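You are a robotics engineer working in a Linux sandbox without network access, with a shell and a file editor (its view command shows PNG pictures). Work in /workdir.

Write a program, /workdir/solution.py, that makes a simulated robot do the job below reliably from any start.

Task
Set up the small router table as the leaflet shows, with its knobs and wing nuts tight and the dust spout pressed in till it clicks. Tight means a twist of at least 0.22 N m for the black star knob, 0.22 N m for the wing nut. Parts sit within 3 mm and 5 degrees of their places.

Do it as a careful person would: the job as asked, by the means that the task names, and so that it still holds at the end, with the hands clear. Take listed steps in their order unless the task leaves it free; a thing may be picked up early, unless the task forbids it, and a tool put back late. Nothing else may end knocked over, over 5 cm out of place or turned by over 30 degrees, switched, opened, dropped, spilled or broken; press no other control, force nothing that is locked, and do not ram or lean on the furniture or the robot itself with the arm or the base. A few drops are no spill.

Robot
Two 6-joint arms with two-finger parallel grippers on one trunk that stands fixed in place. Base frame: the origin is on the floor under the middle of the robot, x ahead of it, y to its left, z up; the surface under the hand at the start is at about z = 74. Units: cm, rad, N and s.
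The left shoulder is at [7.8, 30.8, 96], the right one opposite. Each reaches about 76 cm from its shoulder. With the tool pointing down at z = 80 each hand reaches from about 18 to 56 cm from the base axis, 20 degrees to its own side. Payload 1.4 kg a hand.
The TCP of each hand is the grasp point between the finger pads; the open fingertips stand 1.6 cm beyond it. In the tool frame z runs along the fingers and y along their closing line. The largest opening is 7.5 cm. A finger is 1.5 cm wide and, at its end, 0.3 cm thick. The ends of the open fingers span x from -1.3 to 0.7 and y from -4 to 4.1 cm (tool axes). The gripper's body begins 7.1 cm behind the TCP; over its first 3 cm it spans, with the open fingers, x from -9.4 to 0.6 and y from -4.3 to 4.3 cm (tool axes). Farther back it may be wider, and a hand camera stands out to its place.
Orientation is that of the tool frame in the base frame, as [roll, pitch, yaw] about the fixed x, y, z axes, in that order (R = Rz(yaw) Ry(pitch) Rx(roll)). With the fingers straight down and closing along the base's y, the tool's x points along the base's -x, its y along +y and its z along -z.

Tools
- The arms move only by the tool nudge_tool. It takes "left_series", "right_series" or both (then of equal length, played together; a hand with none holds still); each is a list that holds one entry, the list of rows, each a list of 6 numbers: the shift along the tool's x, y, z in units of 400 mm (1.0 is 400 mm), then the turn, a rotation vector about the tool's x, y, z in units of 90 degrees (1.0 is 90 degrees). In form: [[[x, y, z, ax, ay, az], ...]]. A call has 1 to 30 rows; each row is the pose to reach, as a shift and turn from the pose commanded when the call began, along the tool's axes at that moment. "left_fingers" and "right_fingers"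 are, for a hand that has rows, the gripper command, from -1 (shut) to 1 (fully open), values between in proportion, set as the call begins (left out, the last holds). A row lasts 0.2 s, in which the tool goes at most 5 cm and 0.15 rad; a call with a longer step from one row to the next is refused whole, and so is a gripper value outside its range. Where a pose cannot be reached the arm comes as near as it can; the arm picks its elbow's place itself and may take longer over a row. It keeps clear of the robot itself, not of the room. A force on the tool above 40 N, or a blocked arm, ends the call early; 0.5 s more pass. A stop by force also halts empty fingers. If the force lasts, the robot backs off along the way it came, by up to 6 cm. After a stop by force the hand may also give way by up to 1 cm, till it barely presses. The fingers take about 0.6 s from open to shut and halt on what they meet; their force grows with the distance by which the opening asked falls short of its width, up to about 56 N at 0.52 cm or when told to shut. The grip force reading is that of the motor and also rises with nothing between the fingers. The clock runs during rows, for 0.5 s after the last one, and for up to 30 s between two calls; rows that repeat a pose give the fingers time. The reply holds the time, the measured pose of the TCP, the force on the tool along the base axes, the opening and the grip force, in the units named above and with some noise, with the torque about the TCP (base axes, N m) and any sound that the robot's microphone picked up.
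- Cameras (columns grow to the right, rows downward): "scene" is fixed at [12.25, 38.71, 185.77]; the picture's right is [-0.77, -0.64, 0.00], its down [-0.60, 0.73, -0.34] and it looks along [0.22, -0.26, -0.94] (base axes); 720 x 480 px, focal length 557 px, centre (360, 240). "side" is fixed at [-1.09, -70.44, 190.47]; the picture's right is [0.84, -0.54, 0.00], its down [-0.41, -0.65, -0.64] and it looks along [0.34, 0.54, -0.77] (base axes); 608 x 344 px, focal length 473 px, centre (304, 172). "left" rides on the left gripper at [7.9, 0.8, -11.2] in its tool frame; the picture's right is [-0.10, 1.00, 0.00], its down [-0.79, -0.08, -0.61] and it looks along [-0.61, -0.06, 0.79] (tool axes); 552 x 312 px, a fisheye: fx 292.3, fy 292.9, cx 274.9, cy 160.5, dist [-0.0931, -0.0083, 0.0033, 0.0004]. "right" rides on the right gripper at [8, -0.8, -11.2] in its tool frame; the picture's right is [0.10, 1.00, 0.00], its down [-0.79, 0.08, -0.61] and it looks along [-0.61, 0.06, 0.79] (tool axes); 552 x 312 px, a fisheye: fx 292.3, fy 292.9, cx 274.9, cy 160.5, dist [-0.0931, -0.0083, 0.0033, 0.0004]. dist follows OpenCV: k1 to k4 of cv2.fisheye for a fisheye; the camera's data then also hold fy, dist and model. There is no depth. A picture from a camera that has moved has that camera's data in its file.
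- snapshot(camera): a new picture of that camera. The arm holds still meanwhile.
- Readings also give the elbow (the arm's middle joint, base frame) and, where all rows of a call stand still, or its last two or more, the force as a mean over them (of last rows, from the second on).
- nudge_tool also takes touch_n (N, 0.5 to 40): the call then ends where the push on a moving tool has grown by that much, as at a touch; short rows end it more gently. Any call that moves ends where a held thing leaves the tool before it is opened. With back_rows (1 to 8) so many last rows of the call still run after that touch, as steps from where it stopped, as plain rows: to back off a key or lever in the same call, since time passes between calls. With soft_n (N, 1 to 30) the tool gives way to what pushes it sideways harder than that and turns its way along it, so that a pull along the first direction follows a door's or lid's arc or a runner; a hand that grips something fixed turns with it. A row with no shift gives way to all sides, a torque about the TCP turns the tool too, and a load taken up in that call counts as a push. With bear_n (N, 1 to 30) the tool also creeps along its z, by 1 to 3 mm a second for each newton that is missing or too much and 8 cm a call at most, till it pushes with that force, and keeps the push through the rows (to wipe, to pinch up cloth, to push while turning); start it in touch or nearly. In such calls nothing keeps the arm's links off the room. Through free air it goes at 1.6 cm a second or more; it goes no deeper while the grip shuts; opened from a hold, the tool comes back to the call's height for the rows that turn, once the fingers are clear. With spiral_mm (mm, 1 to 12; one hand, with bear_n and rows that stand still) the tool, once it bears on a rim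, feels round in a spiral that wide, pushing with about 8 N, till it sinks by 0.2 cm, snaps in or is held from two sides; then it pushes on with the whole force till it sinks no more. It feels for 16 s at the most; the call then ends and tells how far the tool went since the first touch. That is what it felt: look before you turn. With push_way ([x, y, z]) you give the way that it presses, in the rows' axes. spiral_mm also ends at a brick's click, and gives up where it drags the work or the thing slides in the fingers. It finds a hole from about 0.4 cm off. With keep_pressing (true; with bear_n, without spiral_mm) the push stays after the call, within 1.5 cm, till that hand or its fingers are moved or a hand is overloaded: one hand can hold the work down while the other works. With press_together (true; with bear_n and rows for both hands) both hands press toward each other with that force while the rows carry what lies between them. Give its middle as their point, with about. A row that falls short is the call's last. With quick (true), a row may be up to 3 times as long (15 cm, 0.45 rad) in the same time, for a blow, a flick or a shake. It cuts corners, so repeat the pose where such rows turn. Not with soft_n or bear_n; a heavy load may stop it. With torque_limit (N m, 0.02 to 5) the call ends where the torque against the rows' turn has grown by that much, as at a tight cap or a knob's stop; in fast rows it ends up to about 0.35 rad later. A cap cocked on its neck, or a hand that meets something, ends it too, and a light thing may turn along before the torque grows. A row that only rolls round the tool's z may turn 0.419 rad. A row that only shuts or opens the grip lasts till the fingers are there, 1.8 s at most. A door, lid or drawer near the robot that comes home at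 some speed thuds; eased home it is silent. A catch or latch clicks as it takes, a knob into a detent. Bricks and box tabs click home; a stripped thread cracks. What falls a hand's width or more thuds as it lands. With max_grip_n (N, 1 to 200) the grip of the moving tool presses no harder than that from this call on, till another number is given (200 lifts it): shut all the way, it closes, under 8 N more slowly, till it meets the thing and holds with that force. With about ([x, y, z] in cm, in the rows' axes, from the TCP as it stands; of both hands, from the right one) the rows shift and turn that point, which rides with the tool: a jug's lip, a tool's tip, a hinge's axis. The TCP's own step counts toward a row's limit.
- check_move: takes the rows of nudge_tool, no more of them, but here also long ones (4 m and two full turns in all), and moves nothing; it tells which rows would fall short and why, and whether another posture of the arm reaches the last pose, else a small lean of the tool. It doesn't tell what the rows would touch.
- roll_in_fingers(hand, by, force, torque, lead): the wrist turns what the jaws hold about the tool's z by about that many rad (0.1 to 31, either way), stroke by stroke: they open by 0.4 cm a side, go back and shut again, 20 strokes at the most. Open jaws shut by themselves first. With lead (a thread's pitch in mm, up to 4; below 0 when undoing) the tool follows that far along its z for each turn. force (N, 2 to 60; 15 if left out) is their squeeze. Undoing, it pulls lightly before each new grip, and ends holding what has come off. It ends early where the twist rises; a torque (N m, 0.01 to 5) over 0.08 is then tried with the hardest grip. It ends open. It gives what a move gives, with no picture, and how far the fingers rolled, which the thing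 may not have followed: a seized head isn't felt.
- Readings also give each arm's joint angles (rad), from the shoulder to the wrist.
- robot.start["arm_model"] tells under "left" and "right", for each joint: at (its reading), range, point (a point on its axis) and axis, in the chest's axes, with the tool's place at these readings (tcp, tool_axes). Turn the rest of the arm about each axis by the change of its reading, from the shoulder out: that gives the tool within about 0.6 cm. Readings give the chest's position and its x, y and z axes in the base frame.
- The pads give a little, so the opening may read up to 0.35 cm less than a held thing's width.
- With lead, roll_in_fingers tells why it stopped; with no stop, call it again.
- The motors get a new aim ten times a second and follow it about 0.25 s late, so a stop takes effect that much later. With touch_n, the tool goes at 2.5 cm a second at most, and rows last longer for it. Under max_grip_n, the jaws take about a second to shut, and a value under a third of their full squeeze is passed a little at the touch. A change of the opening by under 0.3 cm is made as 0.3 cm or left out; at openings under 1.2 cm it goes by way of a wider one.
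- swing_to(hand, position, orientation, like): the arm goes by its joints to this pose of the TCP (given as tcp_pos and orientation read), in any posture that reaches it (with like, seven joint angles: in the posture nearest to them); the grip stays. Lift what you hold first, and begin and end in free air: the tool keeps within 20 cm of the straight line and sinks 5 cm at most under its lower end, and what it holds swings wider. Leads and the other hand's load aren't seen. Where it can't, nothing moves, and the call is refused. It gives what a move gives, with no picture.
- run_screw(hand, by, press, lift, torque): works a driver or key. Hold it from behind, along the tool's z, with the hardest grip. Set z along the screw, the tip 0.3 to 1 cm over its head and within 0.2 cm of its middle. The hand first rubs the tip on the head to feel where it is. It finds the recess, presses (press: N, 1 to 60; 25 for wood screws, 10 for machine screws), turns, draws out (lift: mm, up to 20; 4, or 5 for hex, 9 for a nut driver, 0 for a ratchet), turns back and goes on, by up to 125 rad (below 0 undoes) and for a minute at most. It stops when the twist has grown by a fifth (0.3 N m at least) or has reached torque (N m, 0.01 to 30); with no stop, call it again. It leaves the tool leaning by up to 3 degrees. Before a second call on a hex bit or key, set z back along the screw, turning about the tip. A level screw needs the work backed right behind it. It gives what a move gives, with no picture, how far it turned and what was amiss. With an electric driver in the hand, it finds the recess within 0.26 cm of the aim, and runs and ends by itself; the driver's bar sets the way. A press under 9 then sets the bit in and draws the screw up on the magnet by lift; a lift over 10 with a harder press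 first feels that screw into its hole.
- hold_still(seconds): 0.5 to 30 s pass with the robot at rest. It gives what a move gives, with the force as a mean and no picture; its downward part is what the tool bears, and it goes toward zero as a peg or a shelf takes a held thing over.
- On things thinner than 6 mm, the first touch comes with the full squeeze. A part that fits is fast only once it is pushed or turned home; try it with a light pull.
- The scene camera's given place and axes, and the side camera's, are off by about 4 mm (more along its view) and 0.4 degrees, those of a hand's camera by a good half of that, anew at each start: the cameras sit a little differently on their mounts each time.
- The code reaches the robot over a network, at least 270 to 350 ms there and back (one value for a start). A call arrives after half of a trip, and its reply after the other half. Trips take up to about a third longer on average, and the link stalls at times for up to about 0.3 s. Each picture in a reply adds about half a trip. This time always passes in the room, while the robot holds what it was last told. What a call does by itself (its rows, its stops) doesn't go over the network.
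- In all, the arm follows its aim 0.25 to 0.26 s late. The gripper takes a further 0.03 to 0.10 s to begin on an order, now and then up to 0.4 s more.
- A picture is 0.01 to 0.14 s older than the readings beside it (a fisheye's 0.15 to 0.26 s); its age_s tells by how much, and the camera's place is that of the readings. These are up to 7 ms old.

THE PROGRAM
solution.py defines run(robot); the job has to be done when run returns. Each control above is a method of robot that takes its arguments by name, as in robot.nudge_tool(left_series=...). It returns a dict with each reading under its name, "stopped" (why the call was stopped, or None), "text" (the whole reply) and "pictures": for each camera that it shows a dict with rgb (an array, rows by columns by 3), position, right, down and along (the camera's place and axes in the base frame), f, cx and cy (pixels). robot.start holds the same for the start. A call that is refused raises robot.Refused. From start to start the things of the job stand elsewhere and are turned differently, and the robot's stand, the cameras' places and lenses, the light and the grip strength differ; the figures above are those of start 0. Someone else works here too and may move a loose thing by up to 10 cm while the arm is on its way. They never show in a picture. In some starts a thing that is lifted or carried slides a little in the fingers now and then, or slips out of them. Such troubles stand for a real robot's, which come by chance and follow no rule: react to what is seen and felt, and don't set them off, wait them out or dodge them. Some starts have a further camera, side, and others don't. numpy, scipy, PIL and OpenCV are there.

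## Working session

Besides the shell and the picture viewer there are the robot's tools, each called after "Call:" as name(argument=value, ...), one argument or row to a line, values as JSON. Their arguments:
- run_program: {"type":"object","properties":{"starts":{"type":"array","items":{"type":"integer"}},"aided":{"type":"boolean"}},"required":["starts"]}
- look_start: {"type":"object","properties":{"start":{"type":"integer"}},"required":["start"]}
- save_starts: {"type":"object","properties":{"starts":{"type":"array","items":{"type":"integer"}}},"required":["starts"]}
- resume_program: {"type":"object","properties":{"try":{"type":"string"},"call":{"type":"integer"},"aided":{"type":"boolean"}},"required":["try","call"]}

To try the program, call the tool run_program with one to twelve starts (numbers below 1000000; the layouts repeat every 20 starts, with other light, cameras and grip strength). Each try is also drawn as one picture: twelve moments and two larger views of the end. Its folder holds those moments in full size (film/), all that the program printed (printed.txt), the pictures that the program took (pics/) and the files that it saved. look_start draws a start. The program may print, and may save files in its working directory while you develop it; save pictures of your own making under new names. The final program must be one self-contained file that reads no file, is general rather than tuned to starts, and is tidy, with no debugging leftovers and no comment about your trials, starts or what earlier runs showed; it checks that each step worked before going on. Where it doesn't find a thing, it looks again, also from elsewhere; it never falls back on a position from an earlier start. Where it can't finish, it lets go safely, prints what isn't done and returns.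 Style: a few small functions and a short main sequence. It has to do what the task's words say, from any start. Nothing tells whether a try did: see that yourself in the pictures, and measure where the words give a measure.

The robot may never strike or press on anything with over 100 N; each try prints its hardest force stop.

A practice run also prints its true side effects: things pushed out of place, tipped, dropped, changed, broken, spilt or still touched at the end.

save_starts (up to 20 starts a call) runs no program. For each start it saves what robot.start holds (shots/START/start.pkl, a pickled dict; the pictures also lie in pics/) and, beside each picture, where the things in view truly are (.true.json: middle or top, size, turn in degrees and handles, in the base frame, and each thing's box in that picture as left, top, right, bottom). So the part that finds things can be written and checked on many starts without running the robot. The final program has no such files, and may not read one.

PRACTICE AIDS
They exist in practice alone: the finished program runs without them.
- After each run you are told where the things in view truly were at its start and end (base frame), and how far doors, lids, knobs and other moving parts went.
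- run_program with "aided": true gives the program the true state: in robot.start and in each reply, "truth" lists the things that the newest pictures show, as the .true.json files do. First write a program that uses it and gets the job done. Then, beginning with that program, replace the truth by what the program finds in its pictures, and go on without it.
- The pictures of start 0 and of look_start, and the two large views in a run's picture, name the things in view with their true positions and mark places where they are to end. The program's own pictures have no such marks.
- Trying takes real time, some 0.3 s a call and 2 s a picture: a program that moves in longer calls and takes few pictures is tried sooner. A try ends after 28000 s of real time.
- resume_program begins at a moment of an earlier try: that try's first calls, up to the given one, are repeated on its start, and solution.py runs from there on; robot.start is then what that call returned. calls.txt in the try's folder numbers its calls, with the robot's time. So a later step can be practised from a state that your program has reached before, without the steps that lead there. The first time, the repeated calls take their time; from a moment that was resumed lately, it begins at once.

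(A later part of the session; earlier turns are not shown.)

```bash
cd /workdir; ls; wc -l src/*; cat build.py; cat dev_head.py; cat main.py
```

```text
ba.py
bench.py
body.py
build.py
cam.py
cams6.pkl
colours.pkl
dev_arm.py
dev_head.py
devlib.py
dry.pkl
dry.py
e1.py
e2.py
e3.py
e4.py
e5.py
e6.py
e7.py
ed.py
kin.py
lg.sh
lib.py
main.py
main_s.py
map.py
models_dev.py
order.py
pics
plot.py
runs
shots
solution.py
src
src_025
src_028
src_030
src_031
src_032
src_033
src_old
start0
sv.py
svc.py
t1.py
t10.py
t11.py
t12.py
t13.py
t14.py
t15.py
t16.py
t17.py
t18.py
t19.py
t2.py
t20.py
t21.py
t22.py
t23.py
t24.py
t25.py
t26.py
t27.py
t28.py
t29.py
t3.py
t30.py
t31.py
t32.py
t33.py
t34.py
t35.py
t36.py
t37.py
t38.py
t39.py
t4.py
t40.py
t41.py
t42.py
t43.py
t44.py
t45.py
t46.py
t47.py
t48.py
t49.py
t5.py
t50.py
t51.py
t6.py
t60.py
t61.py
t62.py
t63.py
t7.py
t8.py
t9.py
tablefits.pkl
tablefits2.pkl
v1.py
v2.py
v3.py
v4.py
v5.py
view
views6.pkl
   90 src/a_geo.py
  139 src/b_body.py
  137 src/c_cam.py
   52 src/d_kin.py
  176 src/e_arm.py
  124 src/f_kinds.py
   94 src/g_find.py
  168 src/h_plan.py
  208 src/i_see.py
  272 src/j_hand.py
  293 src/k_job.py
 1753 total
"""build.py main.py [run_dir call]  -> dev solution.py"""
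import sys,glob,pickle,base64,zlib,json
src=''.join(open(f).read() for f in sorted(glob.glob('src/*.py')))
out=src.replace('def run(robot)','def final_run(robot)')+'\n'+open('dev_head.py').read()
blob=None;call=0
if len(sys.argv)>2:
    call=int(sys.argv[3]); blob=base64.b64encode(zlib.compress(pickle.load(open(f'runs/{sys.argv[2]}/log.pkl','rb'))['states'][call]))
out+=f'\nBLOB={blob!r}\nBLOB=BLOB and zlib.decompress(base64.b64decode(BLOB)); DEV.calls={call}\n'
out+=open(sys.argv[1]).read()
open('solution.py','w').write(out); compile(out,'solution.py','exec')
import pickle,traceback,base64,zlib,time
np.set_printoptions(precision=2,suppress=True,linewidth=200)
class Halt(BaseException): pass
class DEV: limit=4600; real=4600; troubles=6; t0=time.time(); out=open('log.txt','w'); calls=0; pics=0; t=0; truth={}; rec=[]; shots=[]; states={}; view=None
def log(*a):
    print(f'[{DEV.calls} {DEV.t:.0f}]',*a,file=DEV.out,flush=True)
    DEV.troubles-={'TROUBLE':1,'sweep':.04}.get(a[0],0)
    if a[0] in('TROUBLE','sweep') and DEV.troubles<=0: raise Halt('troubles')
def record(a):
    r=a.reply; DEV.rec.append(dict(call=DEV.calls,h=a.name,q=a.q,aim=a.aim,f=r[a.name+'_wrist_force'],m=r[a.name+'_moment'],w=a.width,t=r['time_s']))
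    extra={k:v for k,v in r.items() if k not in('text','truth','pictures','time_s','stops so far') and not k.startswith(('left_','right_','chest')) and 'allow a turn' not in k and v}
    if extra: log('EXTRA',extra)
HEIGHT=dict(fence=4.8,riser=1.2,featherboard=1.2,washer=.8,knob=2.6,block=3.6,spout=5.2,guard=3.6,nut=2.2)
def things(tr):
    T={}
    for t in (tr['things'] if isinstance(tr,dict) else tr): T.setdefault(t['name'].split()[-1],[]).append(t)
    return T
def true_pose(kind,t):
    if kind=='table': return shift(*t['centre'][:2],TOP)@turn(Z,np.radians(t['yaw']))
    if kind=='leaflet': return shift(*t['centre'][:2],BENCH)@turn(Z,np.radians(t['yaw']))
    return shift(*t['centre'])@turn(Z,np.radians(t['yaw']))@turn(X if kind in('guard','nut') else Y,np.radians(t['tilt']))@shift(z=-HEIGHT[kind]/2)
def off(name,T):
    if name not in DEV.truth or name not in HEIGHT: return None
    c=at(T,[0,0,HEIGHT[name]/2]); t=min(DEV.truth[name],key=lambda t:norm(c-t['centre']))
    return f"{(c-t['centre'])*10} tilt {np.degrees(np.arccos(T[2,2].clip(-1,1))):.1f}/{t['tilt']} yaw {np.degrees(np.arctan2(T[1,0],T[0,0])):.1f}/{t['yaw']}"
def shot(tag,view,thing,T):
    DEV.shots.append(dict(tag=tag,call=DEV.calls,name=thing.name,T=T,cam=view.T,free=np.packbits(view.free),truth=DEV.truth,body=thing.body.__dict__ if thing.name=='table' else None))
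class Proxy:
    Refused=Exception
    def __init__(s,r): s.r=r; s.start=r.start; s.Refused=r.Refused; DEV.truth=things(r.start.get('truth',[]))
    def __getattr__(s,k):
        def f(**kw):
            if DEV.t>DEV.limit or time.time()-DEV.t0>DEV.real: raise Halt('time')
            DEV.calls+=1; r=getattr(s.r,k)(**kw); DEV.t=r.get('time_s',DEV.t)
            if k=='snapshot': DEV.truth=things(r.get('truth',[]))
            return r
        return f
def freeze(shop,extra=None):
    ar=[{k:v for k,v in a.__dict__.items() if k not in('robot','reply','held','field')}|dict(fld={k:v for k,v in a.field.__dict__.items() if k!='rgb'}) for a in shop.arms]
    th=lambda t:None if t is None else {k:(v.__dict__ if k=='body' else v) for k,v in t.__dict__.items() if k!='kind' and (k!='body' or t.name=='table')}
    DEV.states[DEV.calls]=pickle.dumps(dict(arms=ar,held=[th(a.held) for a in shop.arms],things=[th(t) for t in shop.things],rest={k:v for k,v in shop.__dict__.items() if k not in('robot','arms','things','table')},extra=extra)); log('STATE',extra if isinstance(extra,(int,str)) else extra and extra[0])
def thaw(robot,blob):
    S=pickle.loads(blob); shop=Shop.__new__(Shop); shop.robot=robot; shop.__dict__.update(S['rest'])
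    def th(d):
        if d is None: return None
        t=Thing(d['name'],d['T']); t.__dict__.update({k:v for k,v in d.items() if k!='body'})
        if 'body' in d: t.body=Body(1); t.body.__dict__.update(d['body'])
        return t
    shop.things=[th(d) for d in S['things']]; shop.table=[t for t in shop.things if t.name=='table'][0]; shop.arms=[]
    for d,h in zip(S['arms'],S['held']):
        a=Arm.__new__(Arm); a.__dict__.update(d); a.robot=robot; a.held=th(h); a.field=View.__new__(View); a.field.__dict__.update(d['fld']); shop.arms.append(a)
    return shop,S['extra']
def run(robot):
    t0=time.time()
    try: work(Proxy(robot))
    except Halt as e: log('HALT',e)
    except Exception: log(traceback.format_exc())
    finally: log('END real',round(time.time()-t0),'cpu',round(time.process_time())); pickle.dump(dict(rec=DEV.rec,shots=DEV.shots,states=DEV.states),open('log.pkl','wb'))
def rd(a): return f"F {a.reply[a.name+'_wrist_force']} M {a.reply[a.name+'_moment']} w {a.width} lag {((a.aim-a.q)*1e3).round()}"
def tru(shop,name,place,look=False):
    """true offset of the part from its place, table frame, mm"""
    if not DEV.truth: return ''
    if look: shop.robot.snapshot(camera='left')
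    if 'table' not in DEV.truth or name not in DEV.truth: return 'unseen'
    T=true_pose('table',DEV.truth['table'][0]); T=min(T@turn(Z,[0,pi]),key=lambda T:norm(between(T,shop.table.T)[3:]))
    c=at(T@place,[0,0,HEIGHT[name]/2]); t=min(DEV.truth[name],key=lambda t:norm(c-t['centre']))
    return f"TRUE {(t['centre']-c)*10} tilt {t['tilt']} yaw {(t['yaw']-np.degrees(np.arctan2((T@place)[1,0],(T@place)[0,0]))+180)%360-180:.1f}"
def resume(robot):
    shop,extra=thaw(robot,BLOB)
    for a in shop.arms: a.reply=robot.start
    return shop,extra
def work(robot):
    if BLOB is None: return final_run(robot)
    shop,extra=resume(robot)
    try:
        while shop.steps:
            freeze(shop, len(STEPS) - len(shop.steps))
            persist(shop, fit)
            shop.steps.pop(0)
    except Trouble as trouble: log('GAVE UP',trouble)
    for arm in shop.arms: park(shop,arm)
```

```bash
cd /workdir; cat src/a_geo.py src/b_body.py src/c_cam.py src/d_kin.py
```

```text
"""Sets up the small router table. Units are cm, rad and N; a pose is a 4 x 4 matrix."""
from collections import Counter
from contextlib import suppress
from functools import cached_property

import cv2
import numpy as np
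from numpy import pi
from numpy.linalg import inv, norm
from scipy.linalg import block_diag
from scipy.ndimage import binary_fill_holes
from scipy.optimize import least_squares
from scipy.spatial import ConvexHull
from scipy.spatial.transform import Rotation

BENCH, TOP = 74.0, 82.2  # heights of the bench and of the router table's top
X, Y, Z = np.eye(3)


# ---------------------------------------------------------------- poses

def shift(x=0, y=0, z=0):
    T = np.tile(np.eye(4), np.broadcast(x, y, z).shape + (1, 1))
    T[..., 0, 3], T[..., 1, 3], T[..., 2, 3] = x, y, z
    return T


def turn(axis, angle=1.0):
    v = np.asarray(angle, float)[..., None] * axis
    T = np.tile(np.eye(4), v.shape[:-1] + (1, 1))
    T[..., :3, :3] = Rotation.from_rotvec(v.reshape(-1, 3)).as_matrix().reshape(v.shape + (3,))
    return T


def pose(position, rotation):
    T = shift(*position)
    T[:3, :3] = rotation.as_matrix()
    return T


def at(T, points):
    return np.asarray(points, float) @ T[..., :3, :3].swapaxes(-1, -2) + (T[..., None, :3, 3] if T.ndim > 2 else T[:3, 3])


def moved(T, step):
    """T shifted by step[:3] and turned about its own origin by step[3:]."""
    return shift(*(T[:3, 3] + step[:3])) @ turn(step[3:]) @ shift(*-T[:3, 3]) @ T


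def between(A, B):
    return np.r_[B[:3, 3] - A[:3, 3], Rotation.from_matrix(B[:3, :3] @ A[:3, :3].T).as_rotvec()]


def level(T, like):
    """T with the height and the slant of another pose."""
    R = T[:3, :3] @ like[:3, :3].T
    U = turn(Z, np.arctan2(R[1, 0] - R[0, 1], R[0, 0] + R[1, 1])) @ like
    U[:2, 3] = T[:2, 3]
    return U


def slid(T, ray, rise):
    """T moved along a line of sight, so that it rises by so much."""
    return shift(*ray * rise / ray[2]) @ T


def combinations(*ranges):
    return [grid.ravel() for grid in np.meshgrid(*ranges)]


def unit(v):
    return v / (norm(v, axis=-1, keepdims=True) + 1e-12)


def ring(r, x=0, y=0, n=20):
    a = np.arange(n) * 2 * pi / n
    return np.c_[x + r * np.cos(a), y + r * np.sin(a)]


def oblong(x0, x1, y0, y1):
    return np.array([[x0, y0], [x1, y0], [x1, y1], [x0, y1]], float)


def inside(outline, points):
    """How far the points lie within a convex outline on the bench."""
    sides = ConvexHull(outline).equations
    return -(points[..., :2] @ sides[:, :2].T + sides[:, 2]).max(-1)


DOWN = turn(Y, pi)


# ---------------------------------------------------------------- shapes

class Body:
    """A shape: its edges (place, tangent, the normals of both faces, rounded or not), the patches that bear
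    its colour, and its convex solids, by their planes and by their corners."""

    def __init__(self, step, bevel=0):
        self.step, self.bevel, self.edges, self.patches, self.solids, self.corners = step, bevel, np.zeros((0, 13)), [], [], []

    def edge(self, a, b, n1, n2, T, rounded=False):
        n = max(1, round(norm(b - a) / self.step))
        places = at(T, a + (b - a) * ((np.arange(n) + .5) / n)[:, None] - self.bevel * (n1 + n2) * (n1 @ n2 < .5))
        rest = np.r_[(np.array([unit(b - a), n1, n2]) @ T[:3, :3].T).ravel(), rounded]
        self.edges = np.vstack([self.edges, np.c_[places, np.tile(rest, (n, 1))]])

    def solid(self, points):
        self.solids.append(np.unique(ConvexHull(points).equations.round(5), axis=0))
        self.corners.append(np.array(points, float))
        return self

    def prism(self, outline, z0, z1, T=np.eye(4)):
        A = np.c_[outline, np.zeros(len(outline))]
        B = np.roll(A, -1, 0)
        normals = unit(np.cross(B - A, Z))
        for a, b, n, before in zip(A, B, normals, np.roll(normals, 1, 0)):
            self.edge(a + Z * z1, b + Z * z1, Z, n, T)
            self.edge(a + Z * z0, b + Z * z0, -Z, n, T)
            self.edge(a + Z * z0, a + Z * z1, n, before, T, n @ before > .8)
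        self.patches.append(at(T, np.vstack([A + Z * z0, A + Z * z1])))
        return self.solid(self.patches[-1])

    def mark(self, outline, z, T=np.eye(4)):
        A = np.c_[outline, np.full(len(outline), z)]
        for a, b in zip(A, np.roll(A, -1, 0)):
            self.edge(a, b, Z, Z, T)
        self.patches.append(at(T, A))
        return self

    def joined(self, other, T, edges):
        """This shape together with another one at pose T, with or without its edges."""
        both, E = Body(self.step), other.edges[:None if edges else 0]
        turned = (E[:, 3:12].reshape(-1, 3) @ T[:3, :3].T).reshape(-1, 9)
        both.edges = np.vstack([self.edges, np.c_[at(T, E[:, :3]), turned, E[:, 12]]])
        both.patches, both.solids = self.patches, self.solids + [planes @ inv(T) for planes in other.solids]
        both.corners = self.corners + [at(T, corners) for corners in other.corners]
        return both

    def resting(self, T, ground=BENCH):
        """The pose T, raised or lowered onto the ground."""
        return shift(z=ground - self.floor(T)) @ T

    def floor(self, T):
        return at(T, np.vstack(self.corners))[..., 2].min(-1)

    def middle(self, T):
        points = np.vstack(self.patches)
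        return T[..., :3, :3] @ (points.min(0) + points.max(0)) / 2 + T[..., :3, 3]

    def size(self):
        return norm(np.ptp(np.vstack(self.patches), axis=0))

    def hides(self, eye, points, slack):
        """Which points lie in or behind the shape, shrunk by slack, as seen from eye."""
        hidden = np.zeros(len(points), bool)
        for planes in self.solids:
            rate = (points - eye) @ planes[:, :3].T + 1e-9
            t = -(planes[:, :3] @ eye + planes[:, 3] + slack) / rate
            hidden |= np.where(rate < 0, t, 0).max(1) < np.where(rate > 0, t, 1).min(1).clip(None, 1)
        return hidden


def table_shape():
    body = Body(.5).mark(oblong(-16, 16, -11, 11), 0).mark(ring(2.57, 0, .4, 40), 0).mark(ring(1.25, 0, .4), 0)
    body.solid([(x, y, z) for x in (-16, 16) for y in (-11, 11) for z in (-8.2, 0)])
    for side in (-1, 1):
        body.mark(ring(.38, -12.5, -3.2 + 1.4 * side, 12), 0)
        body.prism(ring(.4, 11 * side, 7.15, 12), 0, 2.7).prism(ring(.27, 3.5 * side, -7.68, 12), 0, 3)
    return body


def fence_shape():
    body = Body(.5).prism(oblong(-15, 15, -3.3, 4.7), 0, 1.2).prism(oblong(-15, 15, -4.7, -3.3), 0, 4.8)
    body.prism(oblong(-3, 3, -3.3, 2.7), 1.2, 3.6).mark(ring(1.48, 0, -.1), 3.6)
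    for side in (-1, 1):
        body.mark(ring(.4, 11 * side, 1.9, 12), 1.2).mark(ring(.28, 2.5 * side, -4, 12), 4.8)
    return body


def board_shape(outline, y):
    return Body(.4, .03).prism(np.array(outline), 0, 1.2).mark(ring(.34, -3.5, y, 12), 1.2).mark(ring(.34, 3.5, y, 12), 1.2)


def knob_shape():
    body = Body(.3).prism(ring(1, n=36) * (1.95 - .18 * np.cos(np.arange(36) * pi / 3))[:, None], 1.32, 2.34)
    body.solids[0][:, 3] += .2  # the hull would hide the hollows between the lobes
    return body.prism(ring(.97), 0, 1.32)


def nut_shape():
    wing = np.array([[.6, .2], [1.25, .53], [1.8, 1.4], [1.8, 1.9], [1.33, 2.17], [.6, 1]])
    body = Body(.2).prism(ring(.62, n=12), 0, .95)
    return body.prism(wing, -.08, .08, turn(X, pi / 2)).prism(wing, -.08, .08, turn(Z, pi) @ turn(X, pi / 2))


def guard_shape():
    shield = np.vstack([[[3.5, .6], [-3.5, .6]], ring(1.3, -2.2, -.7, 16)[8:13], np.roll(ring(1.3, 2.2, -.7, 16), -1, 0)[11:]])
    body = Body(.3, .02).prism(oblong(-3.5, 3.5, .6, 2), 1.2, 3.6).prism(shield, 1.25, 1.5)
    return body.prism(ring(.24, -2.5, 1.3, 12), 0, 1.2).prism(ring(.24, 2.5, 1.3, 12), 0, 1.2)


def block_shape():
    body = Body(.3, .03).prism(oblong(-1.4, 1.4, -2.4, 2.4), 1.2, 3.6)
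    return body.prism(ring(.32, 0, -1.4, 12), 0, 1.2).prism(ring(.32, 0, 1.4, 12), 0, 1.2)


def spout_shape():
    body = Body(.3).prism(ring(1.45), 0, 1.2).prism(ring(2), 1.2, 1.6).prism(ring(1.7), 1.6, 5.2)
    return body.mark(ring(1.5), 5.2).mark(ring(1.25), 0, turn(X, pi))


def leaflet_shape():
    body = Body(1).mark(oblong(-21, 21, 0, 30.6), 0, shift(0, -9.6, 9) @ turn(X, pi / 3))
    for *ends, foot in ((-22.3, 22.3, 7.5), (-22.3, -21, 0), (21, 22.3, 0)):
        body.solid([(x, y, z) for x in ends for y, z in ((-9.6, foot), (10, foot), (5.7, 35.5), (-9.6, 9))])
    return body


SHAPES = dict(
    leaflet=leaflet_shape(),
    trunk=Body(9).prism(oblong(-20, 17.5, -45, 45), 78, 87).prism(ring(8, 6, 30, 8), 87, 99).prism(ring(8, 6, -30, 8), 87, 99),
    stud=Body(.5).prism(ring(.3), 0, 1.3), stores=Body(9).prism(oblong(10, 90, 0, 30), 0, 14),
    rack=Body(.5).prism(oblong(-8.4, 8.4, -3.4, 3.4), 0, 1.2),
    table=table_shape(), fence=fence_shape(), knob=knob_shape(), nut=nut_shape(), guard=guard_shape(), block=block_shape(),
    riser=board_shape(oblong(-5.5, 5.5, -1.8, 1.8), 0),
    featherboard=board_shape([[-5.5, -2.8], [5.5, -2.8], [5.5, .4], [4.2, 2.8], [-5.2, 2.8], [-4, .4], [-5.5, .4]], -1.2),
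    washer=Body(.3, .025).prism(ring(1.2, n=28), 0, .8).mark(ring(.44, n=12), .8),
    spout=spout_shape())


# ---------------------------------------------------------------- pictures

class View:
    """A picture, its lens and the camera's pose T (right, down, along)."""

    def __init__(self, picture):
        axes = np.array([picture['right'], picture['down'], picture['along']]).T
        self.T = pose(picture['position'], Rotation.from_matrix(axes))
        self.f = np.array([picture['f'], picture.get('fy', picture['f'])])
        self.c, self.k = np.array([picture['cx'], picture['cy']]), list(picture.get('dist', []))
        self.rgb = cv2.GaussianBlur(picture['rgb'].astype('f4'), (0, 0), .7)
        v, u = np.indices(self.rgb.shape[:2])
        self.free = (np.hypot(u - self.c[0], v - self.c[1]) < .92 * self.f[0]) | (not self.k)

    def bend(self, a):
        return a * np.polyval([*self.k[::-1], 1], a * a)

    def pixel(self, points):
        v = (points - self.T[:3, 3]) @ self.T[:3, :3]
        r = norm(v[..., :2], axis=-1, keepdims=True) + 1e-9
        a = np.arctan2(r, v[..., 2:]).clip(0, 1.5)
        return v[..., :2] / r * (self.bend(a) if self.k else np.tan(a)) * self.f + self.c

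    def shows(self, points):
        return sample(self.free.astype('u1'), self.pixel(points), cv2.INTER_NEAREST) > 0

    def blank(self, body, T, margin=1):
        """Leaves a body's picture out of the view."""
        mask = np.zeros(self.free.shape, 'u1')
        for corners in body.corners:
            outline = at(T, np.linspace(corners[:, None], corners, 5).reshape(-1, 3))
            outline = outline[(outline - self.T[:3, 3]) @ self.T[:3, 2] > 1]
            if len(outline):
                cv2.fillConvexPoly(mask, cv2.convexHull(self.pixel(outline).astype('i4')), 1)
        self.free = self.free & (cv2.dilate(mask, np.ones((2 * margin + 1,) * 2)) == 0)

    @cached_property
    def distances(self):
        """For each of eight directions, how far each pixel is from an edge across that direction."""
        roots = cv2.GaussianBlur(np.sqrt(self.rgb + 8), (0, 0), .7) * 100
        right, down = (cv2.Sobel(roots, -1, *way).astype('i2') for way in ((1, 0), (0, 1)))
        edges, strongest = cv2.Canny(right, down, 50, 90, L2gradient=True) > 0, np.hypot(right, down).argmax(2)[..., None]
        angle = np.arctan2(*(np.take_along_axis(slope, strongest, 2)[..., 0] for slope in (down, right)))
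        edges = edges & self.free & (abs(np.sin(angle - np.arange(8)[:, None, None] * pi / 8)) < .35)
        return np.array([cv2.distanceTransform(1 - layer.astype('u1'), cv2.DIST_L2, 3) for layer in edges])

    def edges(self, body, T, others):
        """The body's edges that can be seen here, past the other (body, pose) pairs."""
        eye, E = at(inv(T), self.T[:3, 3]), body.edges
        sight = unit(eye - E[:, :3])
        low, high = np.sort([(E[:, 6:9] * sight).sum(1), (E[:, 9:12] * sight).sum(1)], 0)
        E = E[np.where(E[:, 12], (low < 0) & (high > 0), (high > .12) & ((low < 0) | (low > .12)))]
        E = E[self.shows(at(T, E[:, :3])) & ~body.hides(eye, E[:, :3], .04 + body.bevel)]
        for other, U in others:
            E = E[~other.hides(at(inv(U), self.T[:3, 3]), at(inv(U) @ T, E[:, :3]), -.12)]
        return E

    def across(self, E, T):
        """The edges' places, their pixels and the directions across them in the picture."""
        points = at(T, E[:, :3])
        uv = self.pixel(points)
        along = self.pixel(points + .01 * E[:, 3:6] @ T[:3, :3].T) - uv
        return points, uv, unit(along[:, ::-1] * [1, -1])


def sample(image, uv, how=cv2.INTER_LINEAR):
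    flat = uv.reshape(-1, 2).astype('f4')
    padded = np.resize(flat, (len(flat) // 999 + 1, 999, 2))
    out = cv2.remap(image, padded, None, how).reshape(-1, *image.shape[2:])
    return out[:len(flat)].reshape(uv.shape[:-1] + image.shape[2:])


def edge_offsets(view, uv, across, reach):
    """How many pixels across each predicted edge the nearest real one lies, and how clear that is."""
    t = np.arange(-round(5 * reach) - 3, round(5 * reach) + 4) / 2
    line = sample(view.rgb, uv[:, None] + t[:, None] * across[:, None])
    slope = norm(line[:, 2:] - line[:, :-2], axis=2)
    a, b, c, t = slope[:, :-2], slope[:, 1:-1], slope[:, 2:], t[2:-2]
    peak = np.arange(len(uv)), (np.sqrt(b) * (b >= a) * (b > c) * np.exp(-.5 * (t / reach) ** 2)).argmax(1)
    a, b, c = a[peak], b[peak], c[peak]
    fraction = ((a - c) / np.minimum(a - 2 * b + c, -1e-6)).clip(-1, 1) / 4
    faint = np.minimum(5 + .08 * line.mean((1, 2)), 12)
    return t[peak[1]] + fraction, (b / faint - .35).clip(0, 1) * (b >= a) * (b > c)


def refine(view, body, T, trust, others=(), prior=None, reaches=(4, 3, 2, 1.5, 1, 1)):
    """Fits the body's edges to the picture; they may seem swollen by a blur. Gives the pose, the share of edges met
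    and the fit's information."""
    prior, known = T if prior is None else prior, block_diag(trust, 1 / .03 ** 2)
    for reach in reaches:
        E = view.edges(body, T, others)
        if len(E) < 8:
            return T, 0, trust
        points, uv, across = view.across(E, T)
        offset, clear = edge_offsets(view, uv, across, reach)
        A = np.stack([((view.pixel(points + .01 * e) - uv) * across).sum(1) / .01 for e in (X, Y, Z)], 1)
        outward = (points - body.middle(T)) / body.size() * 2
        A, step = np.c_[A, np.cross(points - T[:3, 3], A), (A * outward).sum(1)], np.zeros(7)
        for _ in range(4):
            weighted = A.T * clear / (1 + (2 * (offset - A @ step) / reach) ** 2) ** 2 * min(1, 60 / len(E))
            step = np.linalg.solve(weighted @ A + known, weighted @ offset - known @ np.r_[between(prior, T), 0])
        T = moved(T, step[:6])
    return T, (clear * (abs(offset - A @ step) < .8)).mean(), inv(inv(weighted @ A + known)[:6, :6])


def within(*spread):
    """The information of a pose that is known to within these shifts and turns."""
    return np.diag(1 / np.square(spread))


def guesses(view, body, T, trust, others):
    """Poses near T at which the body's edges lie close to edges in the picture, each the best of a random search."""
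    rng, E = np.random.default_rng(0), view.edges(body, T, others)
    E, spread = E[::len(E) // 150 + 1], np.linalg.cholesky(inv(trust))
    points, uv, across = view.across(E, T)
    ways = np.round(np.arctan2(*across.T[::-1]) * 8 / pi).astype(int) % 8
    while True:
        best = np.zeros((1, 6))
        for scale, kept in zip((1, .5, .3, .18, .1, .06), (30, 20, 10, 5, 3, 1)):
            draws = np.vstack([best, rng.choice(best, 600) + scale * rng.normal(size=(600, 6))])
            steps = draws @ spread.T
            pixels = view.pixel(at(shift(*(T[:3, 3] + steps[:, :3]).T) @ turn(steps[:, 3:]), points - T[:3, 3]))
            reach = 1 + scale * np.median(norm(pixels - uv, axis=2)) / norm(draws, axis=1).mean()
            u, v = np.moveaxis(pixels.round().clip(0, np.array(view.free.shape[::-1]) - 1).astype(int), 2, 0)
            scores = (1 / (1 + (view.distances[ways, v, u] / reach) ** 2)).mean(1) - .003 * (draws ** 2).sum(1)
            best = draws[scores.argsort()[-kept:]]
        yield moved(T, spread @ best[0])


def locate(view, body, T, trust, loosely, others=(), prior=None):
    """Fits the body's edges from T on; where few are met, it is sought farther off, with looser trust."""
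    fits, search = [refine(view, body, T, trust, others, prior)], guesses(view, body, T, loosely, others)
    while len(fits) < 5 and 0 < fits[0][1] and fits[-1][1] < .8:
        fits.append(refine(view, body, next(search), loosely, others, T, (3, 2, 1.5, 1, 1)))
    return max(fits, key=lambda fit: fit[1] + .1 * (fit is fits[0]))


# ---------------------------------------------------------------- the arms

UPPER, FORE, KINK, WRIST = 26.4, 25.22, .2404, 7.39
TOOL = shift(4.4, 0, 16.63)
LOW, HIGH = np.array([-2.5, -1.5, .25, -1.53, -1.53, -2.05]), np.array([2.5, 2.05, 3.05, 1.53, 1.53, 2.05])
PLAY = np.array([1.5, 1.5, .7, 2, 2.2, 1.2]) / 1000
FINGER = [(1.6, -.55, .3), (0, -1.9, .55), (-2.9, -5.6, 1.5), (-4.3, -9.4, 2.3), (-7.1, -9.4, 2.3)]  # z, back edge, thickness
TIPS = np.array([[-.5, 0, 1.5], [.6, 0, 1.5]])  # the corners of the fingers' ends
FRICTION = np.array([[7.5, 18, 15, 22, 20, 15], [7.5, 23, 22, 23, 19, 15]]) / 1000  # how far the joints trail, each way


def links(q):
    """The frames of the shoulder, the elbow, the wrist and the hand, from the arm's foot."""
    q = np.moveaxis(q, -1, 0)
    shoulder = turn(Z, q[0]) @ shift(2, 0, 0) @ turn(Y, q[1])
    elbow = shoulder @ shift(z=UPPER) @ turn(Y, q[2] - KINK)
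    wrist = elbow @ shift(z=FORE) @ turn(Y, q[3] + KINK)
    return shoulder, elbow, wrist, wrist @ shift(z=WRIST) @ turn(X, q[4]) @ turn(Z, q[5]) @ TOOL


def joints(T):
    """The joint angles that put the hand at T; beyond its reach the elbow's angle falls below KINK."""
    x, y, z = np.moveaxis((T @ inv(TOOL))[..., :3, 3], -1, 0)
    R = np.moveaxis(turn(Z, -np.arctan2(y, x)) @ T, (-2, -1), (0, 1))
    pitch = np.arctan2(R[0, 2], R[2, 2]) % (2 * pi)
    r, z = np.hypot(x, y) - 2 - WRIST * np.sin(pitch), z - WRIST * np.cos(pitch)
    cos = (r * r + z * z - UPPER ** 2 - FORE ** 2) / (2 * UPPER * FORE)
    bend = np.arccos(cos.clip(-1, 1))
    shoulder = np.arctan2(r, z) - np.arctan2(FORE * np.sin(bend), UPPER + FORE * np.cos(bend))
    elbow = bend + KINK - (cos - 1).clip(0)
    return np.stack([np.arctan2(y, x), shoulder, elbow, pitch - shoulder - elbow,
                     -np.arcsin(R[1, 2].clip(-1, 1)), np.arctan2(R[1, 0], R[1, 1])], -1)


def gripper(width):
    """The fingers at this opening and the gripper's body, in the hand's frame."""
    body = Body(1).solid([(x, y, z) for x in (-9.4, .9) for y in (-4.3, 4.3) for z in (-7.1, -10)])
    for side in (-1, 1):
        for pair in zip(FINGER, FINGER[1:]):
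            body.solid([(x, side * (width / 2 + y), z) for z, back, thick in pair for x in (back - .1, .75) for y in (0, thick)])
    return body


def gripper_balls(width):
    """Balls (x, y, z, radius) that fill the fingers, the gripper's body, its camera and the wrist. They are the more
    generous the farther they are from the fingertips."""
    rows = [(1.35, -.6, .15), (.6, -1.4, .22), (-.5, -2.6, .35), (-1.8, -4.3, .6), (-3.2, -6.6, .95), (-5.3, -9.7, 1.3)]
    fingers = [(x, side * (width / 2 + r), z, r) for z, back, r in rows for x in np.linspace(back + r, .7 - r, 4) for side in (-1, 1)]
    body = [(x, y, -9, 2.3) for x in (-7.8, -4.4, -1) for y in (-2.6, 0, 2.6)]
    return np.array(fingers + body + [(-4.4, 0, -13, 4.2), (-4.4, 0, -19, 4.2), (3.5, 0, -14, 2), *((8.5, y, -11.4, 2.1) for y in (-1.6, 1.6))])
```

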